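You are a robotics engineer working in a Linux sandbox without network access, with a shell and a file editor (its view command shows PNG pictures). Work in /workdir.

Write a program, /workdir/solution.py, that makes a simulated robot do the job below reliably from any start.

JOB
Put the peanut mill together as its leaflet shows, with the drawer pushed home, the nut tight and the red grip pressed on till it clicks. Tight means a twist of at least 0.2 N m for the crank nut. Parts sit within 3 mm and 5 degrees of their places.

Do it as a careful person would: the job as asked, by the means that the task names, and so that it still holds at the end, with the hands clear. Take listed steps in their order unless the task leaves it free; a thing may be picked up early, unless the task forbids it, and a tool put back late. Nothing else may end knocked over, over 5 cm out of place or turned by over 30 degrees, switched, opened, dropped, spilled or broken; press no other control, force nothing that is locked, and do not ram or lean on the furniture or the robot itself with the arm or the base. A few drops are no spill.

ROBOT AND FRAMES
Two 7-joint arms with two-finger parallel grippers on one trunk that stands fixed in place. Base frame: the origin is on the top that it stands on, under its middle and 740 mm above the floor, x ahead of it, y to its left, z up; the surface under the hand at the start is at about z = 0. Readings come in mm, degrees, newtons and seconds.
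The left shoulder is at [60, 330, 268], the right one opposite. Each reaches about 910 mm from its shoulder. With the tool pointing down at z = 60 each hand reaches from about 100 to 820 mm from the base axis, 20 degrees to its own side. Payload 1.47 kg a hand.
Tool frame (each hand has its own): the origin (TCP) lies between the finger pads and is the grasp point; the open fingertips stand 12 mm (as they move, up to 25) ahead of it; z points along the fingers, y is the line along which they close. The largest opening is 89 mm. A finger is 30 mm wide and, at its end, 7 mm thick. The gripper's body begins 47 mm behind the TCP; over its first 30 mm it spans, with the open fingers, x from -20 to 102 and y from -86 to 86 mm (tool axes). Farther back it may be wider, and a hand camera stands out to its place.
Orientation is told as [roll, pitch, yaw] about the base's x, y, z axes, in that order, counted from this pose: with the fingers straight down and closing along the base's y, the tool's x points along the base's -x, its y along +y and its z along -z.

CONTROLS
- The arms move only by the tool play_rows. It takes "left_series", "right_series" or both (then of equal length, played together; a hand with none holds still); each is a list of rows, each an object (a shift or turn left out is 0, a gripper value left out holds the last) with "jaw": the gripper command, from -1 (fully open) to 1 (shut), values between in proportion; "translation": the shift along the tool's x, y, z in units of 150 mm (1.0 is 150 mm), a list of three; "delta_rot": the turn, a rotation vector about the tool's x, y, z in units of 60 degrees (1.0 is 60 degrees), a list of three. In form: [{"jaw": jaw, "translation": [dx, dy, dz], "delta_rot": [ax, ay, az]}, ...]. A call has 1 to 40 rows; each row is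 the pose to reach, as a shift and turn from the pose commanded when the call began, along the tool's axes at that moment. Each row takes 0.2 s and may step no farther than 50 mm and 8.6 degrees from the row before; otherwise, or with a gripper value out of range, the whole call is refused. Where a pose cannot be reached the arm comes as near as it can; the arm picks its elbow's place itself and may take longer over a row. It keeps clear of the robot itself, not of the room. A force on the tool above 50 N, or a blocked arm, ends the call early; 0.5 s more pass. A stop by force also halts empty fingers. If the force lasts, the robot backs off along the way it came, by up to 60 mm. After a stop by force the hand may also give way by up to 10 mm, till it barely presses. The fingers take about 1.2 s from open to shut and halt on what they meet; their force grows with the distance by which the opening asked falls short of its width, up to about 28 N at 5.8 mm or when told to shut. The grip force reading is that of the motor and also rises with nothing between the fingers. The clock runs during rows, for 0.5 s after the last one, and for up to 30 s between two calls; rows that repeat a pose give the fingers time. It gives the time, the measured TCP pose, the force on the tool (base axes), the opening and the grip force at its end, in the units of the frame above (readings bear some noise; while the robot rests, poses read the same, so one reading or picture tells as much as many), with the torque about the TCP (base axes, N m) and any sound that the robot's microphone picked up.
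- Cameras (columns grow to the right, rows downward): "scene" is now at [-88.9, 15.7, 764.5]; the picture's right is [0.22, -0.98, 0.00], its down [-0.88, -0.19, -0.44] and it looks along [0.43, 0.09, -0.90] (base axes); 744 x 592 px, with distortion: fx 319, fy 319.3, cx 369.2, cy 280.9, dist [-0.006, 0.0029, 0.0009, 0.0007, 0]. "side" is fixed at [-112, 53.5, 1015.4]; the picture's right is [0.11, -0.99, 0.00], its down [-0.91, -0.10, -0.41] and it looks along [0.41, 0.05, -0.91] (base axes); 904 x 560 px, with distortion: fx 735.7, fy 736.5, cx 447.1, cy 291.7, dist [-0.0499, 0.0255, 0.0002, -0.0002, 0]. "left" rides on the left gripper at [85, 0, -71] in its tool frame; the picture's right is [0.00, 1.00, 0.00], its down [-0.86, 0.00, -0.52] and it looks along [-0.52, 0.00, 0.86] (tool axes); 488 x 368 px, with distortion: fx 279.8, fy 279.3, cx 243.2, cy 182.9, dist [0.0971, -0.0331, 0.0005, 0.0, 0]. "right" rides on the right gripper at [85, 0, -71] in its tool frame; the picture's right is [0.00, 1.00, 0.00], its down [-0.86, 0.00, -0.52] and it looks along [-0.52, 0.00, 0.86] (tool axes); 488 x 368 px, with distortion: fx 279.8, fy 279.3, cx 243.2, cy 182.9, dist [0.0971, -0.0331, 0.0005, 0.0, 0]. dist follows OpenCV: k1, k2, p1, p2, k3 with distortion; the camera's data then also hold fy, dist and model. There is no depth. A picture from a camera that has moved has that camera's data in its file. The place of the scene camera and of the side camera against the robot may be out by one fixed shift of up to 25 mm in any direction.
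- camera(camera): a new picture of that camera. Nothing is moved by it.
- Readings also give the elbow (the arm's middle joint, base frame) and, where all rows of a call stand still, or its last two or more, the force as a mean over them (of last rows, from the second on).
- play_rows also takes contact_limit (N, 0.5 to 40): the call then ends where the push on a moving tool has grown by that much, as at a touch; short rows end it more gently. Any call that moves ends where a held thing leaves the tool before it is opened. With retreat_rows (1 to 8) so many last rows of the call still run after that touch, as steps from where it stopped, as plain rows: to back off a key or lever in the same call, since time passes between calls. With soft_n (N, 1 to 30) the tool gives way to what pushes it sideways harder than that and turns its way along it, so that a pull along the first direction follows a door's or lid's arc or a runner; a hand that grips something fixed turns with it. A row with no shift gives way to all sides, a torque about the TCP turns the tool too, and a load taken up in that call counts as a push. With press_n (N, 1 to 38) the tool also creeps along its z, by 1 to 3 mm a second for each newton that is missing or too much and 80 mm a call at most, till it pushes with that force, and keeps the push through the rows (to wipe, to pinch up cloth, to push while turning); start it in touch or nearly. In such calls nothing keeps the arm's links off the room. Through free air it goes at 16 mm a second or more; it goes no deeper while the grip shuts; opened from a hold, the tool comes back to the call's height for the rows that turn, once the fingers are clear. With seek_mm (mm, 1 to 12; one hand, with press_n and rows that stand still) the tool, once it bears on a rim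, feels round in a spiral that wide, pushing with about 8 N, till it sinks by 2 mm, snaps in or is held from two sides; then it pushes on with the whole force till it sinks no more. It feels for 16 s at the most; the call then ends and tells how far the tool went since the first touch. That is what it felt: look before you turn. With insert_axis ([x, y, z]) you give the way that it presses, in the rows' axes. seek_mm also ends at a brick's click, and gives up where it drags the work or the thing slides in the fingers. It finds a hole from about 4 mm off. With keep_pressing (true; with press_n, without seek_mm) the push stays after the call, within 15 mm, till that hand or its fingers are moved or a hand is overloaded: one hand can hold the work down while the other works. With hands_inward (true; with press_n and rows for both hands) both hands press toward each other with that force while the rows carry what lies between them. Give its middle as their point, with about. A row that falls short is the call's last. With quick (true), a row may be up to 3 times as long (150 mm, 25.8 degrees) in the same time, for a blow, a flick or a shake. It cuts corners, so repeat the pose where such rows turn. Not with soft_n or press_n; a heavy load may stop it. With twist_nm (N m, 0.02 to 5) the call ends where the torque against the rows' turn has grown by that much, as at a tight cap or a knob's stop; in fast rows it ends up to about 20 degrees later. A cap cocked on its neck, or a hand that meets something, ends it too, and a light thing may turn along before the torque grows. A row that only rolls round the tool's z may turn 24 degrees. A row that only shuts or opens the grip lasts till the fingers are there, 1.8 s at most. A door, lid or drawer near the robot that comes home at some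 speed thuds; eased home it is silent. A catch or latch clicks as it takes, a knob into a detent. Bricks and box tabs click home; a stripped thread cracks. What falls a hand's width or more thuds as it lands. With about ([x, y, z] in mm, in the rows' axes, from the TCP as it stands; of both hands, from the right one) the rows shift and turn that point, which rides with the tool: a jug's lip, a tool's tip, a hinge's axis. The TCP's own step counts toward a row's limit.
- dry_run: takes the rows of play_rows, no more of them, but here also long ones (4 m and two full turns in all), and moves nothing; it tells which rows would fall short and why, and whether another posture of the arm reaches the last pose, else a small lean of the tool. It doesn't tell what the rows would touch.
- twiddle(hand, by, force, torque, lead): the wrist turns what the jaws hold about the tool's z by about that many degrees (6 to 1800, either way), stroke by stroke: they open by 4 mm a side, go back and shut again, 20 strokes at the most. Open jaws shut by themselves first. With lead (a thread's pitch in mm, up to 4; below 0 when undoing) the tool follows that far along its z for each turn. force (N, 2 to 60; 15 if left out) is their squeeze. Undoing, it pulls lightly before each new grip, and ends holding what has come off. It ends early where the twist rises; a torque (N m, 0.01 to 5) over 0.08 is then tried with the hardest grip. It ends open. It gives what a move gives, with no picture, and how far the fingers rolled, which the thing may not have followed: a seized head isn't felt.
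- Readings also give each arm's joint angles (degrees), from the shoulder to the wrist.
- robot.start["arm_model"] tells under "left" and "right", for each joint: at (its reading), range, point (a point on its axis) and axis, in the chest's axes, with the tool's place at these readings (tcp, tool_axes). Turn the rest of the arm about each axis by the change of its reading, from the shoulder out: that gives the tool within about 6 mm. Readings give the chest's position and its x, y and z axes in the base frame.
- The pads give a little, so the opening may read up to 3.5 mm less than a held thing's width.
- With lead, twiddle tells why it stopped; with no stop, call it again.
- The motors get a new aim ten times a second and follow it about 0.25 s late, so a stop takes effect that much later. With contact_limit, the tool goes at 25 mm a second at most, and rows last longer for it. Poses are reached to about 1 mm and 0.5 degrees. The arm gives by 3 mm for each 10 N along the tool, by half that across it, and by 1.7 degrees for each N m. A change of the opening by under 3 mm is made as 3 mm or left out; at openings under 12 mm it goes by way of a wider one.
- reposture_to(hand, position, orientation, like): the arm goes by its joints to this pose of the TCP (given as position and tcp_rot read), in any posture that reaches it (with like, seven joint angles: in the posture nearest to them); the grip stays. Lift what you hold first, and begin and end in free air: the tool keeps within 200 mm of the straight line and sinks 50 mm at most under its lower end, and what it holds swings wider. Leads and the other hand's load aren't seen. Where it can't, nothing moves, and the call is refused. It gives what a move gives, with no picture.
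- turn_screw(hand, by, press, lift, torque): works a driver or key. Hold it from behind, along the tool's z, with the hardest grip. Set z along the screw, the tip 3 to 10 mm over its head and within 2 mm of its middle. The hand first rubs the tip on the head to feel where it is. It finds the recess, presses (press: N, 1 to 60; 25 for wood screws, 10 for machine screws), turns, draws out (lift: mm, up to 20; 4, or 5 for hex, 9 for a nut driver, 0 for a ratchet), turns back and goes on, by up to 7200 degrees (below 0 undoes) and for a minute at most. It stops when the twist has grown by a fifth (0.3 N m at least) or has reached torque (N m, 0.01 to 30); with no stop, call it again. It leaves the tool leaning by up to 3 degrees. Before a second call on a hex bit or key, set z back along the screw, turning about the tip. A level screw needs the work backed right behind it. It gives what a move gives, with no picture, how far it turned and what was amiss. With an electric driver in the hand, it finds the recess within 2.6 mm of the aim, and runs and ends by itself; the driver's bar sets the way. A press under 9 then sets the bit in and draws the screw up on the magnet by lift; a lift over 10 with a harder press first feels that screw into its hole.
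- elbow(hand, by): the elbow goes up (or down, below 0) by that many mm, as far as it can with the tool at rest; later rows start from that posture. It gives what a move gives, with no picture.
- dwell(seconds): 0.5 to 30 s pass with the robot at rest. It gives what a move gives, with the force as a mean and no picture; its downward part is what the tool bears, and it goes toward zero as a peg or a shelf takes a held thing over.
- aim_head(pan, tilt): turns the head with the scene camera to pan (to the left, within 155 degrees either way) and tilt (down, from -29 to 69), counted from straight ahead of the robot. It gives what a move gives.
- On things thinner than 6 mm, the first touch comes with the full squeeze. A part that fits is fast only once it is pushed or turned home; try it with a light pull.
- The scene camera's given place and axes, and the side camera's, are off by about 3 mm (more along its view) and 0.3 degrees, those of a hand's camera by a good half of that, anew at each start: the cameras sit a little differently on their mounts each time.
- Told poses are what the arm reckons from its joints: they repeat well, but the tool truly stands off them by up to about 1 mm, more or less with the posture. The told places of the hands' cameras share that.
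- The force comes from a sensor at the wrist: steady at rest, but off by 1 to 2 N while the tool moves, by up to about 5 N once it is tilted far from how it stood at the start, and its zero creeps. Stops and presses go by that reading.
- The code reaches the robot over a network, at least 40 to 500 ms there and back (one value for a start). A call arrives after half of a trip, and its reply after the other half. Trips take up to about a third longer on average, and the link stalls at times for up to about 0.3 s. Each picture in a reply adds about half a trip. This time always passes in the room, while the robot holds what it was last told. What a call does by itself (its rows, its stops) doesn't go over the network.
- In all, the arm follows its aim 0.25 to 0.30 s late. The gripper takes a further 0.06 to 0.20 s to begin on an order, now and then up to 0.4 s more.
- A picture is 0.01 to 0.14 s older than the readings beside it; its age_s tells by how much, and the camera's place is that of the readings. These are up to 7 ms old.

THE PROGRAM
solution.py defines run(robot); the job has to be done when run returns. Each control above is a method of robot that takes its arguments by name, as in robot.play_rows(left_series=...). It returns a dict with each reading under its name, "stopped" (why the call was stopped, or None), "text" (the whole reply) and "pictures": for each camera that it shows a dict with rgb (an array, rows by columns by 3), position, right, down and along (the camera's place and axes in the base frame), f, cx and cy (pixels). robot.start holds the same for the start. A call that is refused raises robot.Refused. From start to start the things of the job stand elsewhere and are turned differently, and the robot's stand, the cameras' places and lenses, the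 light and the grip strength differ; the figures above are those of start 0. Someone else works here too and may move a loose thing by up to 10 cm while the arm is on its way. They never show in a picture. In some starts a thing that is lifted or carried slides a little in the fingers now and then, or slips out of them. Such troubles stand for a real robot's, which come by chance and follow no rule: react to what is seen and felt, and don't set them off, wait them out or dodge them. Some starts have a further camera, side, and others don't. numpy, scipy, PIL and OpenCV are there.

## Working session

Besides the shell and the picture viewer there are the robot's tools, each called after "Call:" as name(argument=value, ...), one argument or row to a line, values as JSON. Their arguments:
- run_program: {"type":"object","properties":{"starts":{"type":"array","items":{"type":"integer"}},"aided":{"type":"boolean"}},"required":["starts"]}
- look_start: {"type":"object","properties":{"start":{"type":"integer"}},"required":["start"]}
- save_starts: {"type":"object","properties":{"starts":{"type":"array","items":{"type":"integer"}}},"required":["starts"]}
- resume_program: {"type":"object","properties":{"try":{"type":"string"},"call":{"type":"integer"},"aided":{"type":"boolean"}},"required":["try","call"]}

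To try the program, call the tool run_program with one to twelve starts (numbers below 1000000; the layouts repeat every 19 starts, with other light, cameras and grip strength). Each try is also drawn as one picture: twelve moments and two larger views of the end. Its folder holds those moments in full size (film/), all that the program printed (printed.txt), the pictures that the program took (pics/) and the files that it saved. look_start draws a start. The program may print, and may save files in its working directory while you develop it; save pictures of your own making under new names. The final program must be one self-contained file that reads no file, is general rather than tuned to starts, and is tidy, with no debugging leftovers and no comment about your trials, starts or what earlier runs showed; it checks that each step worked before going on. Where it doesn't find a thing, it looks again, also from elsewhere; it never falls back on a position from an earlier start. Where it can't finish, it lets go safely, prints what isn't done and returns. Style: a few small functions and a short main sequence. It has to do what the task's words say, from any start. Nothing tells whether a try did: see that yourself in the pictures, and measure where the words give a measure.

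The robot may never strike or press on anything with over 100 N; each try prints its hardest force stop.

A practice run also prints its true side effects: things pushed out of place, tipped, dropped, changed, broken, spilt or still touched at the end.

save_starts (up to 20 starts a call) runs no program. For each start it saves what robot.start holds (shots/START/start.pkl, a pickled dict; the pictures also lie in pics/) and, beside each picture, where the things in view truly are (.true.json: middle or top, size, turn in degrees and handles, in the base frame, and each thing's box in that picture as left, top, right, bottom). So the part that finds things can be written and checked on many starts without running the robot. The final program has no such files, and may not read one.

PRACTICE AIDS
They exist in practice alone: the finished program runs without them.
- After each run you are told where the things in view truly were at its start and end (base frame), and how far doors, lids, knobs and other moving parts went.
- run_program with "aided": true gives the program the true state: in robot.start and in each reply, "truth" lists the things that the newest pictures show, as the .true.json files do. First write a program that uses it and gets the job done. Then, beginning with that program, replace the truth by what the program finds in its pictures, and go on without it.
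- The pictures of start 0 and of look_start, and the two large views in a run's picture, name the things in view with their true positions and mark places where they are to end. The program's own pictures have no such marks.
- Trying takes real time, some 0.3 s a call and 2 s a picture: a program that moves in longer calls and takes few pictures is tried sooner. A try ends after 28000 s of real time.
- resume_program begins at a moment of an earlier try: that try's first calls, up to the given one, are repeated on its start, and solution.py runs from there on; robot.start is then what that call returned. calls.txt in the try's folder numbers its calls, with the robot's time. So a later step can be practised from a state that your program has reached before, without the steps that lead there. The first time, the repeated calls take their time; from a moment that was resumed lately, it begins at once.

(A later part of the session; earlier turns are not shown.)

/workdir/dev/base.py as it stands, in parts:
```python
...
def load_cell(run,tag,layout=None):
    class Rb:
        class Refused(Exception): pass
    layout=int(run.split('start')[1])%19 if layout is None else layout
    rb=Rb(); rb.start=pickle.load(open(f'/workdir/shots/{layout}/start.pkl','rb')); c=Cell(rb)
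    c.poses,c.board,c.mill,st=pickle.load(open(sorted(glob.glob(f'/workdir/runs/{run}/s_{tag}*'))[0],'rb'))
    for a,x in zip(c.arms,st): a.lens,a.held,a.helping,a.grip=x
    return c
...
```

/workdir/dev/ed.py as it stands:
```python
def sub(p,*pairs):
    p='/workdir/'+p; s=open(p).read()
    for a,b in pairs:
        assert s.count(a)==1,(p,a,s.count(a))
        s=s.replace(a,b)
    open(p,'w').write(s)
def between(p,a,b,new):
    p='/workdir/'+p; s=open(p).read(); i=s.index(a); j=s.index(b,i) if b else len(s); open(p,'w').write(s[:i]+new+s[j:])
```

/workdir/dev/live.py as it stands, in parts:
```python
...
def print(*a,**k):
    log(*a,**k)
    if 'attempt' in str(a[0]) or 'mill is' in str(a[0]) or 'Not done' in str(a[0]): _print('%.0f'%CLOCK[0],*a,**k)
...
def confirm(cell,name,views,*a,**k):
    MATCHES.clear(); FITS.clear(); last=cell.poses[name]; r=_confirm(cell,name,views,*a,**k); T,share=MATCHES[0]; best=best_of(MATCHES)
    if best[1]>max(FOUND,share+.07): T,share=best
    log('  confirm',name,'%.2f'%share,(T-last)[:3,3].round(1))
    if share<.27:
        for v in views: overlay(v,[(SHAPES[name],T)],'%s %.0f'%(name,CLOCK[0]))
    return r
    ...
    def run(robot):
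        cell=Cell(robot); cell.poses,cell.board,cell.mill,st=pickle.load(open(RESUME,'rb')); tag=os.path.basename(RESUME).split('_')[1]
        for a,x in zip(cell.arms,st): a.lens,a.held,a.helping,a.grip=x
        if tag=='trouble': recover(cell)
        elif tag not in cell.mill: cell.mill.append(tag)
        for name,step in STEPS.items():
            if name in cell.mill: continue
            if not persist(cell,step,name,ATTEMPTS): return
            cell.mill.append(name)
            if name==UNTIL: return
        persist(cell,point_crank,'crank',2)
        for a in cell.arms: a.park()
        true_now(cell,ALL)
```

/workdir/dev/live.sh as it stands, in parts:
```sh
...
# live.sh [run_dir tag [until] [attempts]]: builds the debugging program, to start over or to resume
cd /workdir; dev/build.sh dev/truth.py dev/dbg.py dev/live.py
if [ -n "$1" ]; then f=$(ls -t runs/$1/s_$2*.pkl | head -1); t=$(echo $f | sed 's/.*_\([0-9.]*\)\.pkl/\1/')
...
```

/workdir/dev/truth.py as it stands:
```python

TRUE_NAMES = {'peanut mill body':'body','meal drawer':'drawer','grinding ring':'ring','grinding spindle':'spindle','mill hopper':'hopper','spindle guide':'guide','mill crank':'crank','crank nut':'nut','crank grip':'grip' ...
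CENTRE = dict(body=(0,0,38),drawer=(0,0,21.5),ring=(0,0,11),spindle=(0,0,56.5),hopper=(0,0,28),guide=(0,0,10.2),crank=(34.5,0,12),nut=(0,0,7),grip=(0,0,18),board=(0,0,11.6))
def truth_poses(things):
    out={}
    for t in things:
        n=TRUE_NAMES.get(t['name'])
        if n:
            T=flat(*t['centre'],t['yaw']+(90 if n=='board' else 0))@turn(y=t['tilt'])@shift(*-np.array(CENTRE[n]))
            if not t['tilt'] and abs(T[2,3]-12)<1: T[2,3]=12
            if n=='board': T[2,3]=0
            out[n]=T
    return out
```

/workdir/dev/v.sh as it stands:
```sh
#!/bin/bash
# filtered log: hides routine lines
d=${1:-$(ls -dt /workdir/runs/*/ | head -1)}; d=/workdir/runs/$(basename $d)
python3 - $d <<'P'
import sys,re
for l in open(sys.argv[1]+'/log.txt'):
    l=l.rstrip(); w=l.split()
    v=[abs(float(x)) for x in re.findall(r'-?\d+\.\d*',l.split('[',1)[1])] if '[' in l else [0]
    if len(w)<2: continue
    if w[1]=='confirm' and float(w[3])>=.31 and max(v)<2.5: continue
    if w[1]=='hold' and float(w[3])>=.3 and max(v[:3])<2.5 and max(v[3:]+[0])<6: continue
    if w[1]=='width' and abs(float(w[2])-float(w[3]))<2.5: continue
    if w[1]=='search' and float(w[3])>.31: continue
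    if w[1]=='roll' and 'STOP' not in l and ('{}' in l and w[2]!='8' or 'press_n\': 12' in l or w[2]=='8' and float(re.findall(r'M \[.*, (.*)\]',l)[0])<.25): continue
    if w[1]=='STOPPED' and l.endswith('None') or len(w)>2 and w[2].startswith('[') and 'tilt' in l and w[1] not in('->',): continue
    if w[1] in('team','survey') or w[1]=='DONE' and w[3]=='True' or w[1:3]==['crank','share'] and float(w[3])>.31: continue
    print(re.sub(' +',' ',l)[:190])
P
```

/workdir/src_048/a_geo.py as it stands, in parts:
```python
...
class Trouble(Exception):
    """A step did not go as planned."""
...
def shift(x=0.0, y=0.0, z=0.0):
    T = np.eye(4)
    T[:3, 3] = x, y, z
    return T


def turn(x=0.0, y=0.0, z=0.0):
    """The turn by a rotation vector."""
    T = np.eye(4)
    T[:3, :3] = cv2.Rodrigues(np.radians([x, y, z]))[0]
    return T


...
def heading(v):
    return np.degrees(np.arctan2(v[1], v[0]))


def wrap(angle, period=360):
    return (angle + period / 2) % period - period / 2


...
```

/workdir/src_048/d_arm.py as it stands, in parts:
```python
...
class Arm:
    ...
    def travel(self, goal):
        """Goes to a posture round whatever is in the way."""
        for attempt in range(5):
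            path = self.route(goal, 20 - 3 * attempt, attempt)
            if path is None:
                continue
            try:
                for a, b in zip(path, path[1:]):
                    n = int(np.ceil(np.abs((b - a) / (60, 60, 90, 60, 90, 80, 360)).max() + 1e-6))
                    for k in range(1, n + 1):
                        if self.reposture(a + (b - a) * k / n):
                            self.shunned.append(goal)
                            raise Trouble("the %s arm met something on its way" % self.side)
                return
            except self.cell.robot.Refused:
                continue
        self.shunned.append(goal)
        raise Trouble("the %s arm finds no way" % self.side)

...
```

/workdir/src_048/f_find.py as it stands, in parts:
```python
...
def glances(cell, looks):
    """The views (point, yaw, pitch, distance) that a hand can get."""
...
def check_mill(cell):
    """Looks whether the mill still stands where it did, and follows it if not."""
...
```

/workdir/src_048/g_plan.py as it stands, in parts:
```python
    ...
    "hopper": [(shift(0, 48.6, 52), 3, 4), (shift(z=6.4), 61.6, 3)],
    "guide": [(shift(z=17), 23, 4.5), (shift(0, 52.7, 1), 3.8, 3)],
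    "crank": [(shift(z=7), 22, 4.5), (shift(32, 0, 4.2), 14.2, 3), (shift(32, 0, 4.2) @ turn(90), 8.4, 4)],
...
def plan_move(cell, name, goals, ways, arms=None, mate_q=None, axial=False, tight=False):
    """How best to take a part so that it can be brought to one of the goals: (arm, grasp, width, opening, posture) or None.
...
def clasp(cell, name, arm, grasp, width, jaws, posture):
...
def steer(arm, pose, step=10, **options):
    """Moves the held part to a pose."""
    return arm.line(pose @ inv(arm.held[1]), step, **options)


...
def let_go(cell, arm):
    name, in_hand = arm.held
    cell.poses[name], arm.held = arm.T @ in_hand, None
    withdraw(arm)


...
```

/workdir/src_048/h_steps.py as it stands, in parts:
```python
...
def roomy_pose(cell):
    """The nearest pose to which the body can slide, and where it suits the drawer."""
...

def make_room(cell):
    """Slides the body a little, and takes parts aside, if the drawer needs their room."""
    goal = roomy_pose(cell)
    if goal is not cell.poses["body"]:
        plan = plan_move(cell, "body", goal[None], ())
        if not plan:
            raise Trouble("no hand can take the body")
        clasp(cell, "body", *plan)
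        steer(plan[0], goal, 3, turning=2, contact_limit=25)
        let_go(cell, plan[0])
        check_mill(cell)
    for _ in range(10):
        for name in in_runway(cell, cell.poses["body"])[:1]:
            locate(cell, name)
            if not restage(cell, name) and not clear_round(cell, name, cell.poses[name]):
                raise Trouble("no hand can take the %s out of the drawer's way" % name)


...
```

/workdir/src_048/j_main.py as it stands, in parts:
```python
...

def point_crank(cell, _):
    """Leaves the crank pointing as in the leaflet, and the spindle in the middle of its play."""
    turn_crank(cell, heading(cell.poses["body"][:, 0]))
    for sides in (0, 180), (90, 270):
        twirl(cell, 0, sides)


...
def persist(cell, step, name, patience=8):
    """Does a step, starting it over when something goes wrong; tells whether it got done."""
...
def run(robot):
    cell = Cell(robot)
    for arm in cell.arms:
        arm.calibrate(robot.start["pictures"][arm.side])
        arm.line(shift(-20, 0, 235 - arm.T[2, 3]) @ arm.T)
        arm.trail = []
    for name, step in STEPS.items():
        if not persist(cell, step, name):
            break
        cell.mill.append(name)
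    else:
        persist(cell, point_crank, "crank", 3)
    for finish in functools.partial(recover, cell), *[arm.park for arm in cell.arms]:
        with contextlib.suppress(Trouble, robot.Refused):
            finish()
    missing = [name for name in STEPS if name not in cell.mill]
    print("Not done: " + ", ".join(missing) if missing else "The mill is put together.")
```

Call:
run_program(
  starts=[79,93,94,95,96,97,98,99,100,101,102,103],
)

```text
start 79: the program ran to its end; ended at 991 s after 478 calls; force stops 0; side effects: none; picture: runs/048_start79/film.png
truly, at the start (base frame, mm): peanut mill body middle [319.0, -148.0, 50.0], turned 149.0 degrees; meal drawer middle [265.0, 166.0, 34.0], turned -175.0 degrees; grinding ring middle [305.0, -290.0, 23.0], turned -178.0 degrees; grinding spindle middle [462.0, -130.0, 69.0], turned 73.0 degrees; mill hopper middle [501.0, 337.0, 40.0], turned -72.0 degrees; spindle guide middle [455.0, 155.0, 22.0], turned -90.0 degrees; mill crank middle [493.0, -44.0, 24.0], turned 79.0 degrees; crank nut middle [518.0, -318.0, 19.0], turned 131.0 degrees; crank grip middle [173.0, -336.0, 18.0], turned -176.0 degrees; roast peanut dish middle [452.0, -309.0, 649.0], turned -90.0 degrees; lid finial middle [440.0, 17.0, 647.0], turned -90.0 degrees; peanut mill board middle [370.0, 0.0, 12.0], turned -90.0 degrees; new year tray board middle [560.0, -153.0, 626.0], turned -90.0 degrees; new year tray middle [580.0, -135.0, 643.0], turned -90.0 degrees; peanut mill leaflet middle [650.0, 13.0, 133.0], turned -90.0 degrees; window lid middle [590.0, 112.0, 661.0], turned -90.0 degrees
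truly, at the end (base frame, mm): peanut mill body middle [319.0, -148.0, 50.0], turned 149.0 degrees; meal drawer middle [329.0, -130.0, 46.0], turned 149.0 degrees; grinding ring middle [319.0, -147.0, 89.0], turned -179.0 degrees; grinding spindle middle [319.0, -147.0, 126.0], turned 86.0 degrees; mill hopper middle [318.0, -147.0, 116.0], turned -133.0 degrees; spindle guide middle [319.0, -148.0, 147.0], turned -97.0 degrees; mill crank middle [290.0, -131.0, 171.0], turned 150.0 degrees; crank nut middle [318.0, -147.0, 179.0], turned -167.0 degrees; crank grip middle [260.0, -113.0, 186.0], turned -152.0 degrees
990 The mill is put together.

start 93: the program ran to its end; ended at 971 s after 541 calls; force stops 0; side effects: none; picture: runs/048_start93/film.png
truly, at the start (base frame, mm): peanut mill body middle [373.0, 19.0, 50.0], turned 115.0 degrees; meal drawer middle [239.0, 208.0, 34.0], turned -166.0 degrees; grinding ring middle [131.0, -180.0, 18.0], turned 107.0 degrees; grinding spindle middle [375.0, -298.0, 69.0], turned -72.0 degrees; mill hopper middle [295.0, 371.0, 40.0], turned 116.0 degrees; spindle guide middle [405.0, 205.0, 22.0], turned -90.0 degrees; mill crank middle [312.0, -134.0, 24.0], turned -58.0 degrees; crank nut middle [282.0, -292.0, 19.0], turned -12.0 degrees; crank grip middle [239.0, -144.0, 25.0], turned -96.0 degrees; peanut mill leaflet middle [592.0, 50.0, 133.0], turned -90.0 degrees; roast peanut dish middle [402.0, -259.0, 649.0], turned -90.0 degrees; new year tray board middle [510.0, -103.0, 626.0], turned -90.0 degrees; peanut mill board middle [320.0, 50.0, 12.0], turned -90.0 degrees; sesame ball dish middle [510.0, -259.0, 649.0], turned -90.0 degrees; new year tray middle [530.0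, -85.0, 643.0], turned -90.0 degrees; lid finial middle [390.0, 67.0, 647.0], turned -90.0 degrees
truly, at the end (base frame, mm): peanut mill body middle [363.0, 21.0, 50.0], turned 123.0 degrees; meal drawer middle [379.0, 33.0, 46.0], turned 123.0 degrees; grinding ring middle [363.0, 22.0, 89.0], turned -11.0 degrees; grinding spindle middle [362.0, 22.0, 126.0], turned -58.0 degrees; mill hopper middle [363.0, 23.0, 116.0], turned 97.0 degrees; spindle guide middle [362.0, 23.0, 147.0], turned -125.0 degrees; mill crank middle [344.0, 51.0, 171.0], turned 123.0 degrees; crank nut middle [362.0, 23.0, 179.0], turned -56.0 degrees; crank grip middle [325.0, 80.0, 185.0], turned -76.0 degrees
407 hopper, attempt 1: the fingers missed the hopper
971 The mill is put together.

start 94: the program ran to its end; ended at 913 s after 522 calls; force stops 0; side effects: none; picture: runs/048_start94/film.png
truly, at the start (base frame, mm): peanut mill body middle [407.0, -41.0, 50.0], turned -172.0 degrees; meal drawer middle [204.0, 152.0, 34.0], turned -157.0 degrees; grinding ring middle [213.0, -326.0, 23.0], turned 136.0 degrees; grinding spindle middle [409.0, -261.0, 69.0], turned 2.0 degrees; mill hopper middle [460.0, 310.0, 40.0], turned 151.0 degrees; spindle guide middle [455.0, 155.0, 22.0], turned -90.0 degrees; mill crank middle [385.0, -181.0, 24.0], turned 169.0 degrees; crank nut middle [385.0, -348.0, 19.0], turned -26.0 degrees; crank grip middle [174.0, -104.0, 13.0], turned 110.0 degrees; new year tray board middle [560.0, -153.0, 626.0], turned -90.0 degrees; peanut mill board middle [370.0, 0.0, 12.0], turned -90.0 degrees; peanut mill leaflet middle [642.0, 0.0, 133.0], turned -90.0 degrees
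truly, at the end (base frame, mm): peanut mill body middle [407.0, -41.0, 50.0], turned -172.0 degrees; meal drawer middle [404.0, -21.0, 46.0], turned -172.0 degrees; grinding ring middle [408.0, -41.0, 89.0], turned 53.0 degrees; grinding spindle middle [407.0, -41.0, 126.0], turned -174.0 degrees; mill hopper middle [407.0, -41.0, 116.0], turned 136.0 degrees; spindle guide middle [407.0, -41.0, 147.0], turned -175.0 degrees; mill crank middle [374.0, -45.0, 171.0], turned -173.0 degrees; crank nut middle [407.0, -41.0, 179.0], turned -142.0 degrees; crank grip middle [339.0, -49.0, 186.0], turned -53.0 degrees
325 hopper, attempt 1: the fingers missed the hopper
913 The mill is put together.

start 95: the program ran to its end; ended at 1036 s after 558 calls; force stops 0; side effects: none; picture: runs/048_start95/film.png
truly, at the start (base frame, mm): peanut mill body middle [361.0, 30.0, 50.0], turned -95.0 degrees; meal drawer middle [214.0, 185.0, 34.0], turned -35.0 degrees; grinding ring middle [195.0, 42.0, 23.0], turned -170.0 degrees; grinding spindle middle [348.0, -94.0, 22.0], turned 63.0 degrees; mill hopper middle [403.0, 380.0, 40.0], turned 69.0 degrees; spindle guide middle [363.0, 199.0, 22.0], turned 23.0 degrees; mill crank middle [481.0, -209.0, 24.0], turned -44.0 degrees; crank nut middle [386.0, -248.0, 19.0], turned -175.0 degrees; crank grip middle [120.0, -254.0, 13.0], turned 63.0 degrees; peanut mill leaflet middle [643.0, 82.0, 133.0], turned -90.0 degrees; peanut mill board middle [351.0, 65.0, 12.0], turned -91.0 degrees
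truly, at the end (base frame, mm): peanut mill body middle [361.0, 30.0, 50.0], turned -95.0 degrees; meal drawer middle [341.0, 32.0, 46.0], turned -95.0 degrees; grinding ring middle [361.0, 30.0, 89.0], turned -151.0 degrees; grinding spindle middle [361.0, 29.0, 126.0], turned -36.0 degrees; mill hopper middle [361.0, 29.0, 116.0], turned 35.0 degrees; spindle guide middle [361.0, 29.0, 147.0], turned 22.0 degrees; mill crank middle [358.0, -4.0, 171.0], turned -95.0 degrees; crank nut middle [361.0, 28.0, 179.0], turned 178.0 degrees; crank grip middle [355.0, -39.0, 185.0], turned -46.0 degrees; peanut mill board middle [351.0, 65.0, 12.0], turned -91.0 degrees
270 ring, attempt 1: the fingers missed the ring
1036 The mill is put together.

start 96: the program ran to its end; ended at 867 s after 543 calls; force stops 0; side effects: none; picture: runs/048_start96/film.png
truly, at the start (base frame, mm): peanut mill body middle [332.0, 31.0, 50.0], turned -93.0 degrees; meal drawer middle [245.0, 262.0, 34.0], turned 98.0 degrees; grinding ring middle [214.0, -300.0, 23.0], turned 76.0 degrees; grinding spindle middle [462.0, -186.0, 69.0], turned 100.0 degrees; mill hopper middle [401.0, 317.0, 40.0], turned 12.0 degrees; spindle guide middle [436.0, 180.0, 22.0], turned -93.0 degrees; mill crank middle [440.0, -278.0, 24.0], turned -23.0 degrees; crank nut middle [328.0, -119.0, 19.0], turned -141.0 degrees; crank grip middle [228.0, 24.0, 25.0], turned -55.0 degrees; peanut mill leaflet middle [646.0, 62.0, 133.0], turned -90.0 degrees; peanut mill board middle [342.0, 31.0, 12.0], turned -93.0 degrees; new year tray board middle [560.0, -103.0, 626.0], turned -90.0 degrees
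truly, at the end (base frame, mm): peanut mill body middle [332.0, 31.0, 50.0], turned -93.0 degrees; meal drawer middle [312.0, 33.0, 46.0], turned -93.0 degrees; grinding ring middle [332.0, 31.0, 89.0], turned 19.0 degrees; grinding spindle middle [332.0, 31.0, 126.0], turned 24.0 degrees; mill hopper middle [332.0, 31.0, 116.0], turned -20.0 degrees; spindle guide middle [332.0, 32.0, 147.0], turned -100.0 degrees; mill crank middle [330.0, -2.0, 171.0], turned -94.0 degrees; crank nut middle [332.0, 31.0, 178.0], turned 143.0 degrees; crank grip middle [328.0, -37.0, 186.0], turned -139.0 degrees
867 The mill is put together.

start 97: the program ran to its end; ended at 811 s after 529 calls; force stops 0; side effects: none; picture: runs/048_start97/film.png
truly, at the start (base frame, mm): peanut mill body middle [378.0, -34.0, 50.0], turned 90.0 degrees; meal drawer middle [228.0, 149.0, 34.0], turned 125.0 degrees; grinding ring middle [192.0, -270.0, 20.0], turned 57.0 degrees; grinding spindle middle [369.0, -139.0, 69.0], turned -137.0 degrees; mill hopper middle [364.0, 330.0, 40.0], turned 170.0 degrees; spindle guide middle [455.0, 155.0, 22.0], turned -90.0 degrees; mill crank middle [382.0, -320.0, 24.0], turned -42.0 degrees; crank nut middle [392.0, -220.0, 19.0], turned 160.0 degrees; crank grip middle [231.0, 14.0, 25.0], turned 133.0 degrees; roast peanut dish middle [452.0, -309.0, 649.0], turned -90.0 degrees; new year tray board middle [560.0, -153.0, 626.0], turned -90.0 degrees; peanut mill board middle [370.0, 0.0, 12.0], turned -90.0 degrees; peanut mill leaflet middle [643.0, -14.0, 133.0], turned -90.0 degrees
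truly, at the end (base frame, mm): peanut mill body middle [378.0, -34.0, 50.0], turned 90.0 degrees; meal drawer middle [398.0, -33.0, 46.0], turned 90.0 degrees; grinding ring middle [379.0, -34.0, 89.0], turned -156.0 degrees; grinding spindle middle [378.0, -33.0, 126.0], turned -31.0 degrees; mill hopper middle [378.0, -33.0, 116.0], turned 121.0 degrees; spindle guide middle [378.0, -33.0, 147.0], turned -149.0 degrees; mill crank middle [378.0, 1.0, 171.0], turned 90.0 degrees; crank nut middle [378.0, -32.0, 179.0], turned -123.0 degrees; crank grip middle [378.0, 36.0, 185.0], turned -138.0 degrees
811 The mill is put together.

start 98: the program ran to its end; ended at 889 s after 500 calls; force stops 0; side effects: none; picture: runs/048_start98/film.png
truly, at the start (base frame, mm): peanut mill body middle [319.0, -148.0, 50.0], turned 149.0 degrees; meal drawer middle [265.0, 166.0, 34.0], turned -175.0 degrees; grinding ring middle [305.0, -290.0, 23.0], turned -178.0 degrees; grinding spindle middle [462.0, -130.0, 69.0], turned 73.0 degrees; mill hopper middle [501.0, 337.0, 40.0], turned -72.0 degrees; spindle guide middle [455.0, 155.0, 22.0], turned -90.0 degrees; mill crank middle [493.0, -44.0, 24.0], turned 79.0 degrees; crank nut middle [518.0, -318.0, 19.0], turned 131.0 degrees; crank grip middle [173.0, -336.0, 18.0], turned -176.0 degrees; roast peanut dish middle [452.0, -309.0, 649.0], turned -90.0 degrees; lid finial middle [440.0, 17.0, 647.0], turned -90.0 degrees; green pea dish middle [452.0, -403.0, 649.0], turned -90.0 degrees; sesame ball dish middle [560.0, -309.0, 649.0], turned -90.0 degrees; new year tray board middle [560.0, -153.0, 626.0], turned -90.0 degrees; peanut mill board middle [370.0, 0.0, 12.0], turned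 -90.0 degrees; new year tray middle [580.0, -135.0, 643.0], turned -90.0 degrees
truly, at the end (base frame, mm): peanut mill body middle [319.0, -148.0, 50.0], turned 149.0 degrees; meal drawer middle [330.0, -131.0, 46.0], turned 149.0 degrees; grinding ring middle [319.0, -147.0, 89.0], turned 179.0 degrees; grinding spindle middle [318.0, -147.0, 126.0], turned 85.0 degrees; mill hopper middle [318.0, -147.0, 116.0], turned -136.0 degrees; spindle guide middle [318.0, -147.0, 147.0], turned -99.0 degrees; mill crank middle [290.0, -130.0, 171.0], turned 149.0 degrees; crank nut middle [318.0, -147.0, 179.0], turned 132.0 degrees; crank grip middle [260.0, -112.0, 186.0], turned -149.0 degrees
889 The mill is put together.

start 99: the program ran to its end; ended at 1172 s after 641 calls; force stops 0; side effects: none; picture: runs/048_start99/film.png
truly, at the start (base frame, mm): peanut mill body middle [377.0, -41.0, 50.0], turned 112.0 degrees; meal drawer middle [138.0, 6.0, 31.0], turned 174.0 degrees; grinding ring middle [176.0, -289.0, 23.0], turned 86.0 degrees; grinding spindle middle [472.0, -309.0, 69.0], turned -65.0 degrees; mill hopper middle [413.0, 348.0, 40.0], turned -125.0 degrees; spindle guide middle [365.0, 131.0, 22.0], turned 175.0 degrees; mill crank middle [279.0, -342.0, 24.0], turned -17.0 degrees; crank nut middle [310.0, -186.0, 19.0], turned 35.0 degrees; crank grip middle [162.0, -129.0, 25.0], turned -109.0 degrees; peanut mill leaflet middle [596.0, 56.0, 133.0], turned -90.0 degrees; peanut mill board middle [320.0, 0.0, 12.0], turned -90.0 degrees; new year tray board middle [510.0, -153.0, 626.0], turned -90.0 degrees; lid finial middle [390.0, 17.0, 647.0], turned -90.0 degrees
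truly, at the end (base frame, mm): peanut mill body middle [354.0, -35.0, 50.0], turned 122.0 degrees; meal drawer middle [370.0, -25.0, 46.0], turned 122.0 degrees; grinding ring middle [354.0, -35.0, 89.0], turned -3.0 degrees; grinding spindle middle [354.0, -35.0, 126.0], turned -2.0 degrees; mill hopper middle [354.0, -34.0, 116.0], turned 177.0 degrees; spindle guide middle [354.0, -35.0, 147.0], turned 118.0 degrees; mill crank middle [337.0, -7.0, 171.0], turned 122.0 degrees; crank nut middle [354.0, -34.0, 179.0], turned 114.0 degrees; crank grip middle [318.0, 23.0, 186.0], turned -140.0 degrees
213 drawer, attempt 1: the drawer is not where it was
1172 The mill is put together.

start 100: the program ran to its end; ended at 793 s after 506 calls; force stops 0; side effects: none; picture: runs/048_start100/film.png
truly, at the start (base frame, mm): peanut mill body middle [351.0, 83.0, 50.0], turned 168.0 degrees; meal drawer middle [245.0, 325.0, 34.0], turned 14.0 degrees; grinding ring middle [280.0, -231.0, 23.0], turned -125.0 degrees; grinding spindle middle [487.0, 87.0, 69.0], turned 178.0 degrees; mill hopper middle [348.0, 487.0, 40.0], turned 44.0 degrees; spindle guide middle [443.0, 325.0, 22.0], turned -89.0 degrees; mill crank middle [348.0, -174.0, 24.0], turned 100.0 degrees; crank nut middle [488.0, 35.0, 19.0], turned -105.0 degrees; crank grip middle [202.0, 62.0, 25.0], turned 158.0 degrees; peanut mill board middle [346.0, 118.0, 12.0], turned -88.0 degrees; peanut mill leaflet middle [642.0, 100.0, 133.0], turned -90.0 degrees; roast peanut dish middle [452.0, -209.0, 649.0], turned -90.0 degrees; new year tray board middle [560.0, -53.0, 626.0], turned -90.0 degrees; green pea dish middle [452.0, -303.0, 649.0], turned -90.0 degrees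; sesame ball dish middle [560.0, -209.0, 649.0], turned -90.0 degrees; new year tray middle [580.0, -35.0, 643.0], turned -90.0 degrees
truly, at the end (base frame, mm): peanut mill body middle [351.0, 83.0, 50.0], turned 168.0 degrees; meal drawer middle [354.0, 103.0, 46.0], turned 168.0 degrees; grinding ring middle [352.0, 83.0, 89.0], turned -103.0 degrees; grinding spindle middle [351.0, 83.0, 126.0], turned -14.0 degrees; mill hopper middle [352.0, 83.0, 116.0], turned -20.0 degrees; spindle guide middle [351.0, 83.0, 147.0], turned -75.0 degrees; mill crank middle [319.0, 90.0, 171.0], turned 168.0 degrees; crank nut middle [351.0, 83.0, 179.0], turned 151.0 degrees; crank grip middle [285.0, 97.0, 186.0], turned 90.0 degrees; peanut mill board middle [346.0, 118.0, 12.0], turned -88.0 degrees
793 The mill is put together.

start 101: the program ran to its end; ended at 1011 s after 574 calls; force stops 0; side effects: none; picture: runs/048_start101/film.png
truly, at the start (base frame, mm): peanut mill body middle [358.0, -39.0, 50.0], turned 45.0 degrees; meal drawer middle [316.0, 232.0, 34.0], turned -81.0 degrees; grinding ring middle [195.0, -137.0, 23.0], turned 2.0 degrees; grinding spindle middle [493.0, -148.0, 69.0], turned -100.0 degrees; mill hopper middle [528.0, 289.0, 40.0], turned 93.0 degrees; spindle guide middle [448.0, 157.0, 22.0], turned -91.0 degrees; mill crank middle [356.0, -251.0, 24.0], turned 152.0 degrees; crank nut middle [496.0, -45.0, 19.0], turned -14.0 degrees; crank grip middle [267.0, -312.0, 25.0], turned 139.0 degrees; peanut mill board middle [361.0, 3.0, 12.0], turned -91.0 degrees; peanut mill leaflet middle [642.0, 0.0, 133.0], turned -90.0 degrees
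truly, at the end (base frame, mm): peanut mill body middle [353.0, -33.0, 50.0], turned 45.0 degrees; meal drawer middle [367.0, -48.0, 46.0], turned 45.0 degrees; grinding ring middle [353.0, -33.0, 89.0], turned 18.0 degrees; grinding spindle middle [353.0, -33.0, 126.0], turned 165.0 degrees; mill hopper middle [353.0, -32.0, 116.0], turned 83.0 degrees; spindle guide middle [353.0, -33.0, 147.0], turned -79.0 degrees; mill crank middle [376.0, -9.0, 171.0], turned 45.0 degrees; crank nut middle [353.0, -32.0, 179.0], turned -11.0 degrees; crank grip middle [401.0, 16.0, 186.0], turned -94.0 degrees
368 spindle, attempt 1: the spindle slipped out
1011 The mill is put together.

start 102: the program ran to its end; ended at 945 s after 553 calls; force stops 0; side effects: none; picture: runs/048_start102/film.png
truly, at the start (base frame, mm): peanut mill body middle [359.0, 16.0, 50.0], turned -63.0 degrees; meal drawer middle [261.0, 290.0, 34.0], turned 47.0 degrees; grinding ring middle [207.0, -139.0, 23.0], turned -50.0 degrees; grinding spindle middle [515.0, -211.0, 69.0], turned 117.0 degrees; mill hopper middle [474.0, 372.0, 40.0], turned 146.0 degrees; spindle guide middle [460.0, 187.0, 22.0], turned -94.0 degrees; mill crank middle [451.0, -287.0, 24.0], turned -49.0 degrees; crank nut middle [485.0, 18.0, 19.0], turned 39.0 degrees; crank grip middle [142.0, -181.0, 13.0], turned -28.0 degrees; peanut mill board middle [362.0, 44.0, 12.0], turned -90.0 degrees; peanut mill leaflet middle [642.0, 50.0, 133.0], turned -90.0 degrees; lid finial middle [440.0, 67.0, 647.0], turned -90.0 degrees; roast peanut dish middle [452.0, -259.0, 649.0], turned -90.0 degrees; new year tray board middle [560.0, -103.0, 626.0], turned -90.0 degrees; green pea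 dish middle [452.0, -353.0, 649.0], turned -90.0 degrees; new year tray middle [580.0, -85.0, 643.0], turned -90.0 degrees
truly, at the end (base frame, mm): peanut mill body middle [359.0, 16.0, 50.0], turned -63.0 degrees; meal drawer middle [341.0, 7.0, 46.0], turned -63.0 degrees; grinding ring middle [360.0, 17.0, 89.0], turned -17.0 degrees; grinding spindle middle [360.0, 16.0, 126.0], turned 116.0 degrees; mill hopper middle [360.0, 16.0, 116.0], turned 124.0 degrees; spindle guide middle [360.0, 16.0, 147.0], turned -61.0 degrees; mill crank middle [375.0, -13.0, 171.0], turned -63.0 degrees; crank nut middle [361.0, 16.0, 179.0], turned -93.0 degrees; crank grip middle [391.0, -45.0, 185.0], turned -101.0 degrees
945 The mill is put together.

start 103: the program ran to its end; ended at 1035 s after 616 calls; force stops 0; side effects: none; picture: runs/048_start103/film.png
truly, at the start (base frame, mm): peanut mill body middle [412.0, -31.0, 50.0], turned -11.0 degrees; meal drawer middle [307.0, 238.0, 34.0], turned 146.0 degrees; grinding ring middle [176.0, 81.0, 18.0], turned 90.0 degrees; grinding spindle middle [511.0, -119.0, 22.0], turned 136.0 degrees; mill hopper middle [485.0, 317.0, 40.0], turned 100.0 degrees; spindle guide middle [451.0, 160.0, 22.0], turned -90.0 degrees; mill crank middle [429.0, -291.0, 24.0], turned 79.0 degrees; crank nut middle [318.0, -336.0, 19.0], turned -147.0 degrees; crank grip middle [117.0, -218.0, 13.0], turned -43.0 degrees; peanut mill board middle [366.0, 5.0, 12.0], turned -90.0 degrees; new year tray board middle [560.0, -153.0, 626.0], turned -90.0 degrees; peanut mill leaflet middle [642.0, 0.0, 133.0], turned -90.0 degrees
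truly, at the end (base frame, mm): peanut mill body middle [412.0, -31.0, 50.0], turned -11.0 degrees; meal drawer middle [409.0, -51.0, 46.0], turned -11.0 degrees; grinding ring middle [413.0, -30.0, 89.0], turned 54.0 degrees; grinding spindle middle [413.0, -31.0, 126.0], turned -12.0 degrees; mill hopper middle [413.0, -30.0, 116.0], turned 32.0 degrees; spindle guide middle [413.0, -31.0, 147.0], turned -135.0 degrees; mill crank middle [446.0, -37.0, 171.0], turned -11.0 degrees; crank nut middle [414.0, -31.0, 179.0], turned -109.0 degrees; crank grip middle [481.0, -43.0, 185.0], turned 171.0 degrees
163 drawer, attempt 1: the drawer can't be brought to its place
346 spindle, attempt 1: the spindle does not sit well in the fingers
396 spindle, attempt 2: the right arm finds no way
595 crank, attempt 1: the crank slipped out
1035 The mill is put together.
```

```bash
cd /workdir; for d in runs/048_*; do echo -n "$(basename $d): twist "; grep "roll 8 " $d/log.txt | tail -1 | sed 's/.*M \[//; s/\].*//' | awk -F, '{printf "%s", $3}'; echo -n "  heard: "; grep HEARD $d/log.txt | cut -d' ' -f3-9 | tr '\n' ';' | cut -c1-150; echo; done; dev/v.sh 048_start103 | cut -c1-140 | sed -n '10,62p'
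```

```text
048_start100: twist  0.33  heard: snap;

048_start101: twist  0.32  heard: snap;

048_start102: twist  0.31  heard: snap;

048_start103: twist  0.35  heard: snap;

048_start79: twist  0.34  heard: snap;

048_start93: twist  0.31  heard: snap;

048_start94: twist  0.37  heard: snap;

048_start95: twist  0.32  heard: snap;

048_start96: twist  0.32  heard: snap;

048_start97: twist  0.32  heard: snap;

048_start98: twist  0.34  heard: snap;

048_start99: twist  0.36  heard: snap;

264 clasp ring right tilt 16/0 [178.9 80.9 6.4] tilt 15.7 yaw -4.4
294 touch ring h 66.4 miss [-0. -0.1 6.4] F [ 0.4 0.5 -1.8]
296 sunk h 66.4 [-0.2 -0.1 -1.4]
305 clasp spindle left tilt 7/90 [ 475.32 -162.94 29.03] tilt 97.0 yaw -129.9
314 confirm spindle 0.29 [ 0.7 -0.5 -0.3]
332 confirm body 0.00 [0. 0. 0.]
332 confirm body 0.00 [0. 0. 0.]
342 touch spindle h 64.6 miss [ 0. -0.4 13.1] F [-0.3 0.9 -0.7]
344 sunk h 64.6 [ 0.2 0.4 -1.3]
346 hold spindle 0.20 slid 0.22 [0. 0. 0.] [-0. -0. -0.]
346 spindle, attempt 1: the spindle does not sit well in the fingers
351 set_down spindle
362 touch spindle h 16.3 miss [ 0.2 -0.4 7.3] F [ 0.2 0. -1.5]
373 clasp spindle right tilt 7/90 [ 335.31 -255.32 29.15] tilt 97.1 yaw -60.8
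396 REFUSED reposture_to [ 32. -27. -0. 165. -11. 43. -80.] [ 68. 23. -0. 121. -61. 96. 114.] it found no way there; nothing moved [37.]
396 REFUSED reposture_to [ 32. -27. -0. 165. -11. 43. -80.] [ 74. 33. -0. 113. -69. 104. 148.] it found no way there; nothing moved [37.]
396 REFUSED reposture_to [ 32. -27. -0. 165. -11. 43. -80.] [ 74. 33. -0. 113. -69. 104. 148.] it found no way there; nothing moved [37.]
396 REFUSED reposture_to [ 32. -27. -0. 165. -11. 43. -80.] [ 74. 33. -0. 113. -69. 104. 148.] it found no way there; nothing moved [37.]
396 REFUSED reposture_to [ 32. -27. -0. 165. -11. 43. -80.] [ 74. 33. -0. 113. -69. 104. 148.] it found no way there; nothing moved [37.]
396 spindle, attempt 2: the right arm finds no way
399 set_down spindle
409 touch spindle h 16.6 miss [ 0.4 -0. 7.6] F [ 0.1 -0.5 -1.7]
426 confirm spindle 0.30 [ 1.3 0.6 -0.1]
426 clasp spindle left tilt 7/90 [ 260.81 -232.7 29.04] tilt 97.0 yaw -149.7
429 confirm spindle 0.29 [-1. -0.2 -0.8]
460 touch spindle h 55.7 miss [ 0.5 -0. 4.2] F [0.5 0.4 0.3]
460 sunk h 55.7 [0.5 0.4 0.3]
465 confirm spindle 0.25 [1. 0.3 0.2]
486 clasp hopper left tilt 0/0 [484.86 316.71 12. ] tilt 0.0 yaw 0.0
521 touch hopper h 74.4 miss [-0.8 0. 4.4] F [ 0.5 -0.1 0.5]
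521 sunk h 74.4 [ 0.5 -0.1 0.5]
532 clasp guide left tilt 0/0 [451.21 159.63 12. ] tilt 0.0 yaw 30.0
552 hold guide 0.53 [ 0.7 -0.6 -0.3] [-0. -0. 7.]
563 touch guide h 124.1 miss [ 0.1 -0. 5.3] F [ 0.3 -0.2 0.6]
565 sunk h 124.1 [-0.2 0.1 0.9]
580 clasp crank right tilt 0/0 [ 422.56 -323. 12. ] tilt 0.0 yaw 79.3
595 SLIP play_rows crank [ 422.98 -324.6 25.3 ] tilt 0.0 yaw 79.5
595 crank, attempt 1: the crank slipped out
610 clasp crank right tilt 0/0 [ 422.45 -324.09 12. ] tilt 0.0 yaw 79.4
641 touch crank h 146.5 miss [0. 0.6 5.1] F [-0.4 -1. 0.1]
643 sunk h 146.5 [-0.4 -1.2 0.3]
650 crank yaw 142.7 share 0.56 3
655 crank yaw 142.4 share 0.55 3
656 crank yaw 142.3 share 0.54 3
678 roll 72 {'twist_nm': 0.1} z 187.3 F [-0.1 0.1 1.3] M [-0.04, 0.06, -0.01] q7 -63
685 crank yaw 70.8 share 0.42 3
687 clasp nut right tilt 0/0 [ 318.25 -336.57 12. ] tilt 0.0 yaw 0.0
735 touch nut h 165.4 miss [ 0.1 -0.9 5.4] F [-0.9 -1.3 0.7]
737 sunk h 165.1 [-0.4 -1.4 0.7]
763 line right miss 4.7 [ 0.1 -0.8 4.8] []
778 line right miss 5.0 [-0.4 -0.7 4.3] []
793 line right miss 3.5 [-0.7 -0.8 4.3] []
796 line right miss 3.3 [-0.6 -0.9 0.2] []
```

```bash
cd /workdir; for d in runs/039_* runs/040_*; do grep -q "TRUE.*guide" $d/log.txt 2>/dev/null && { echo -n "$(basename $d): "; grep "TRUE" $d/log.txt | grep -o "guide([^)]*)" | sed 's/.*y//; s/)//' | tr '\n' ' '; echo; }; done 2>/dev/null | head -24
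```

```text
039_start60: 121 120 123 
039_start62: 119 119 116 
039_start64: 0 0 -4 
039_start65: -120 -120 -120 
039_start67: 0 0 0 
039_start68: 121 121 120 
039_start69: -127 -127 -129 
039_start70: -120 -120 -121 
039_start71: -119 -119 -124 
039_start72: -119 -119 -118 
039_start73: -7 -5 -6 
```

```bash
cd /workdir; for r in 039_start69 039_start73 048_start79 048_start93 048_start96 048_start98 048_start97; do echo == $r; awk '/clasp guide/{f=1} /DONE guide/{f=0} f' runs/$r/log.txt | grep "clasp\|hold\|touch" | cut -c1-110; done; cat > /tmp/k.py <<'E'
import sys; sys.path.insert(0,'/workdir/dev')
from base import *
for d in sorted(glob.glob('runs/048_*')):
    c=load_cell(d[5:],'guide'); print(d[5:],round(wrap(heading(c.poses['guide'][:,0])-heading(c.poses['body'][:,0]),120),1),end='; ')
E
python /tmp/k.py
```

```text
== 039_start69
508 clasp guide left tilt 0/0 [465.2  178.55  12.  ] tilt 0.0 yaw 5.0
521   hold guide 0.59 521 [-0.1  0.5 -0.8] [-0. -0.  0.]
524   hold guide 0.57 524 [0.4 0.  0.1] [ 0.  0. -0.]
527   hold guide 0.56 527 [-0.1 -0.2 -0.1] [-0. -0. -0.]
535   touch guide h 125.3 miss [-0.  -0.1  6.5] F [ 0.7  0.4 -0.2]
== 039_start73
594 clasp guide right tilt 15/15 [222.61 357.64  12.  ] tilt 0.0 yaw 119.2
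695 clasp guide right tilt 30/30 [222.   307.31  12.  ] tilt 0.0 yaw -5.4
720   hold guide 0.61 720 [0.2 0.2 0.9] [-0. -0. -0.]
725   hold guide 0.58 725 [-0.1  0.2  0. ] [-0.  0.  0.]
728   hold guide 0.58 728 [ 0.3 -0.2 -0.4] [0. 0. 0.]
738   touch guide h 124.1 miss [-0.2  0.1  5.3] F [-0.5  0.8  0.4]
== 048_start79
416 clasp guide left tilt 0/0 [454.45 154.98  12.  ] tilt 0.0 yaw 29.9
436   hold guide 0.54  [0.3 0.1 0.6] [-0. -0. -8.]
442   hold guide 0.54  [ 0.1 -0.1 -0.8] [ 0.  0. -0.]
446   hold guide 0.53  [0.1 0.4 0.2] [-0.  0. -0.]
456   touch guide h 124.6 miss [ 0.2 -0.2  5.8] F [-0.1  0.4  0.8]
== 048_start93
489 clasp guide right tilt 0/0 [404.78 204.43  12.  ] tilt 0.0 yaw 30.3
505   hold guide 0.58  [-0.1 -0.1  0.8] [ 0. -0.  0.]
510   hold guide 0.57  [ 0.2  0.4 -0.1] [-0.  0. -0.]
513   hold guide 0.57  [ 0.  -0.3 -0.2] [ 0. -0. -0.]
521   touch guide h 124.7 miss [0.5 0.4 5.9] F [-0.6 -0.6  0.5]
== 048_start96
408 clasp guide left tilt 0/0 [435.2  181.76  12.  ] tilt 0.0 yaw 26.5
422   hold guide 0.55  [0.  0.1 0.1] [ 0. -0.  0.]
427   hold guide 0.54  [ 0.8 -0.2  0.8] [-0.  0.  8.]
429   hold guide 0.54  [-0.1 -0.2 -0.6] [-0.  0. -0.]
437   touch guide h 124.9 miss [ 0.3 -0.1  6.1] F [-0.7  0.5  0.5]
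== 048_start98
366 clasp guide left tilt 0/0 [454.77 154.98  12.  ] tilt 0.0 yaw 29.8
383   hold guide 0.58  [0.6 0.2 0.4] [-0.  0. -0.]
389   hold guide 0.58  [-0.2  0.3 -0.3] [0. 0. 0.]
392   hold guide 0.57  [ 0.2  0.1 -0.1] [-0.  0. -0.]
401   touch guide h 124.9 miss [-0.3 -0.   6.1] F [-0.1 -0.2  0.5]
== 048_start97
366 clasp guide left tilt 0/0 [455.06 155.75  12.  ] tilt 0.0 yaw 29.9
381   hold guide 0.51  [ 0.7 -0.2  1.2] [-0.  0. -0.]
387   hold guide 0.53  [-0.1  0.4 -0.3] [ 0. -0.  0.]
390   hold guide 0.54  [-0.  -0.2  0.1] [0. 0. 0.]
398   touch guide h 124.9 miss [-0.  -0.1  6.1] F [-0.1  0.1  0.7]
048_start100 0.6; 048_start101 0.3; 048_start102 0.3; 048_start103 0.7; 048_start79 -0.3; 048_start93 -8.1; 048_start94 -0.3; 048_start95 0.7; 048_start96 0.5; 048_start97 -0.0; 048_start98 -1.3; 048_start99 0.4; 
```

```bash
cd /workdir; grep -B9 -A7 "attempt 1" runs/048_start103/log.txt | head -18 | cut -c1-130; for s in 93 94 95; do echo == $s; grep -B4 -A8 "fingers missed" runs/048_start$s/log.txt | cut -c1-130 | grep -v "confirm body"; done; echo; grep -h -c "REFUSED" runs/048_*/log.txt | tr '\n' ' '; grep -h "STOPPED" runs/048_*/log.txt | cut -c1-170 | sed 's/  */ /g'
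```

```text
105    stand [ 456.89 -194.04   12.  ] tilt 0.0 yaw 0.0
105    grip [ 113.94 -235.5    10.53] tilt 82.0 yaw 80.0
105    nut [ 318.19 -336.47   12.  ] tilt 0.0 yaw 0.0
138   confirm body 0.57 [-0.1  0.5 -0. ]
141   confirm drawer 0.51 [-0.2  0.6 -1.3]
141 clasp drawer right tilt 0/0 [306.91 238.47  12.  ] tilt 0.0 yaw 146.1
150   confirm drawer 0.57 [-0.6 -1.3 -0.9]
160  width 56.1 55 81
163   hold drawer 0.20 slid 0.23 [ 1.3  0.2 -2.6] [-1. -1.  0.]
163 drawer, attempt 1: the drawer can't be brought to its place
166 STOP left play_rows stopped in row 1 (right hand): the held thing left the tool; the commanded pose is now the measured one
173   confirm body 0.65 [-0.3 -0.8 -0. ]
175   confirm drawer 0.42 [ 1.2  0.6 -1. ]
175 clasp drawer right tilt 0/0 [307.86 239.53  12.  ] tilt 0.0 yaw 145.2
177   confirm drawer 0.57 [-0.5  0.  -0.8]
187  width 56.1 55 81
190   hold drawer 0.55  [-0.  -0.1  0.7] [ 0. -0.  0.]
--
== 93
394   confirm hopper 0.52 [-1.6 -0.4 -0.8]
394 clasp hopper left tilt 0/0 [294.35 370.98  12.  ] tilt 0.0 yaw 0.4
397   confirm hopper 0.56 [ 0.   0.3 -1. ]
407 hopper, attempt 1: the fingers missed the hopper
422   confirm hopper 0.07 [-0.8 -0.8  0. ]
422 look_round hopper
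435 search hopper 0.45
435  -> True [262.27 325.83  12.  ] tilt 0.0 yaw -0.0
435 clasp hopper right tilt 15/15 [262.27 325.83  12.  ] tilt 0.0 yaw -0.0
446   confirm hopper 0.56 [-0.2 -0.7 -1.1]
456  width 5.2 3 29
== 94
313   confirm hopper 0.54 [-0.5  0.1 -1. ]
313 clasp hopper left tilt 0/0 [459.89 310.79  12.  ] tilt 0.0 yaw -0.1
316   confirm hopper 0.59 [-0.3 -0.3 -1. ]
325 hopper, attempt 1: the fingers missed the hopper
341   confirm hopper 0.03 [-0.6  1.1  0.1]
341 look_round hopper
354 search hopper 0.56
354  -> True [462.48 251.8   12.  ] tilt 0.0 yaw -0.0
354 clasp hopper left tilt 0/0 [462.48 251.8   12.  ] tilt 0.0 yaw -0.0
362   confirm hopper 0.61 [-0.8  0.4 -1. ]
371  width 4.8 3 29
== 95
255   confirm ring 0.58 [ 0.2 -0.2 -0.2]
255 clasp ring right tilt 0/0 [229.36 -80.4   12.  ] tilt 0.0 yaw -0.0
260   confirm ring 0.49 [-0.5  0.5  0.2]
270 ring, attempt 1: the fingers missed the ring
286   confirm ring 0.05 [ 1.5 -1.4 -0. ]
286 look_round ring
312 search ring 0.55
312  -> True [ 216.43 -175.77   12.  ] tilt 0.0 yaw 0.1
312 clasp ring left tilt 0/0 [ 216.43 -175.77   12.  ] tilt 0.0 yaw 0.1
325   confirm ring 0.58 [ 0.   0.1 -0.2]
337  width 51.6 52 78

0 0 0 5 0 0 0 0 0 0 0 0 505 STOPPED [ 10. 4. 4. 132. -1. 45. 5.] [ 51. 1. -0. 106. 0. 72. -20.] [ 28. 2. 23. 106. -0. 72. -20.] None
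77 STOPPED [ 7. -10. 0. 131. 0. 59. 18.] [ 40. 0. -0. 118. 0. 62. 40.] [ 22. 0. 18. 118. -0. 62. 39.] None
1126 STOPPED [ 31. 7. 17. 116. -0. 42. -55.] [ 51. -1. -0. 115. -0. 66. -7.] [ 34. -1. 18. 115. 0. 66. -7.] None
```

```bash
cd /workdir/dev; python - <<'E'
from ed import *
sub('src/g_plan.py',('''(shift(0, 52.7, 1), 3.8, 3)],''','''(shift(0, 52.7, 1), 3.8, 3), (shift(0, 49.2, 8.7), 10.9, 3)],'''))
sub('src/d_arm.py',('''                    n = int(np.ceil(np.abs((b - a) / (60, 60, 90, 60, 90, 80, 360)).max() + 1e-6))
''','''                    n = int(np.ceil((1 + attempt) * np.abs((b - a) / (60, 60, 90, 60, 90, 80, 360)).max() + 1e-6))
'''))
between('src/h_steps.py','def make_room(cell):','    for _ in range(10):','''def shove(cell, name, goal, force):
    """Grips a thing and slides it to a pose without lifting it."""
    plan = plan_move(cell, name, goal[None], ())
    if not plan:
        raise Trouble("no hand can take the %s" % name)
    clasp(cell, name, *plan)
    steer(plan[0], goal, 3, turning=2, contact_limit=force)
    let_go(cell, plan[0])


def make_room(cell):
    """Slides the body a little, and takes parts aside, if the drawer needs their room."""
    goal = roomy_pose(cell)
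    if goal is not cell.poses["body"]:
        shove(cell, "body", goal, 25)
        check_mill(cell)
''')
sub('src/j_main.py',('''def point_crank(cell, _):''','''def point_guide(cell, name):
    """Turns the guide's spokes back to where the leaflet has them, if the work above has dragged them along."""
    for _ in range(3):
        if not confirm(cell, name, glances(cell, [(cell.poses[name][:3, 3], None, 25, 220)])):
            raise Trouble("the guide is not to be seen")
        off = wrap(heading(cell.poses[name][:, 0]) - heading(cell.poses["body"][:, 0]), 120)
        if abs(off) < 3.5:
            return
        shove(cell, name, cell.poses[name] @ turn(z=-off), 8)


def point_crank(cell, _):'''),
('''        persist(cell, point_crank, "crank", 3)
''','''        persist(cell, point_guide, "guide", 2)
        persist(cell, point_crank, "crank", 3)
'''))
sub('dev/live.py',("        persist(cell,point_crank,'crank',2)\n","        persist(cell,point_guide,'guide',2); persist(cell,point_crank,'crank',2)\n"))
E
cat mock2.py; cd ..; dev/live.sh 048_start98 grip
```

```text
from mock import *
import mock
rng=np.random.default_rng(int(sys.argv[1]))
for spec in sys.argv[2:]:
  name,k=spec[:-1],int(spec[-1])
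  for i in rng.choice([0,2,3,5,7,9,10,12,14,16,18],2):
    st,TP=layout(i); rb=Rb(); rb.start=st; c=Cell(rb); c.board=TP.pop('board'); c.poses=TP; c.mill=['body']; LOG.clear(); t=time.time()
    for a in c.arms: a.q=a.rest.copy(); a.T=a.tool_at(a.q)[0]
    for n in list(STEPS)[1:]:
        if n==name: break
        c.poses[n]=c.poses['body']@shift(0,-20,12.3) if n=='drawer' else seat(c,n,-60,NUT_HOME if n=='nut' else None); c.mill.append(n)
    del c.poses[name]
    while True:
        T=flat(*apply(c.board,(rng.uniform(-140,140),rng.uniform(-330,330),12)),rng.uniform(0,360))@resting(name,STANCES[name][k])
        if c.depth_in(name,shift(z=8)@T,())<-6: break
    c.poses[name]=T
    try: STEPS[name](c,name)
    except Trouble as e: LOG.append('FAIL %s'%e)
    print(spec,i,T[:2,3].round(),*LOG,round(time.time()-t),flush=True)
runs/048_start98/s_grip_819.0.pkl call 457
```

Call:
resume_program(
  try="048_start98",
  call=457,
  aided=true,
)

```text
start 98: the program ran to its end; ended at 932 s after 69 calls; force stops 0; side effects: none; picture: runs/049_start98/film.png
truly, at the start (base frame, mm): peanut mill body middle [319.0, -148.0, 50.0], turned 149.0 degrees; meal drawer middle [265.0, 166.0, 34.0], turned -175.0 degrees; grinding ring middle [305.0, -290.0, 23.0], turned -178.0 degrees; grinding spindle middle [462.0, -130.0, 69.0], turned 73.0 degrees; mill hopper middle [501.0, 337.0, 40.0], turned -72.0 degrees; spindle guide middle [455.0, 155.0, 22.0], turned -90.0 degrees; mill crank middle [493.0, -44.0, 24.0], turned 79.0 degrees; crank nut middle [518.0, -318.0, 19.0], turned 131.0 degrees; crank grip middle [173.0, -336.0, 18.0], turned -176.0 degrees; roast peanut dish middle [452.0, -309.0, 649.0], turned -90.0 degrees; lid finial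 middle [440.0, 17.0, 647.0], turned -90.0 degrees; green pea dish middle [452.0, -403.0, 649.0], turned -90.0 degrees; sesame ball dish middle [560.0, -309.0, 649.0], turned -90.0 degrees; new year tray board middle [560.0, -153.0, 626.0], turned -90.0 degrees; peanut mill board middle [370.0, 0.0, 12.0], turned -90.0 degrees; new year tray middle [580.0, -135.0, 643.0], turned -90.0 degrees
truly, at the end (base frame, mm): peanut mill body middle [319.0, -148.0, 50.0], turned 149.0 degrees; meal drawer middle [330.0, -131.0, 46.0], turned 149.0 degrees; grinding ring middle [320.0, -148.0, 89.0], turned -178.0 degrees; grinding spindle middle [319.0, -147.0, 126.0], turned 85.0 degrees; mill hopper middle [319.0, -147.0, 116.0], turned -129.0 degrees; spindle guide middle [319.0, -148.0, 147.0], turned -92.0 degrees; mill crank middle [290.0, -130.0, 171.0], turned 149.0 degrees; crank nut middle [318.0, -147.0, 179.0], turned 132.0 degrees; crank grip middle [260.0, -112.0, 185.0], turned -149.0 degrees
```

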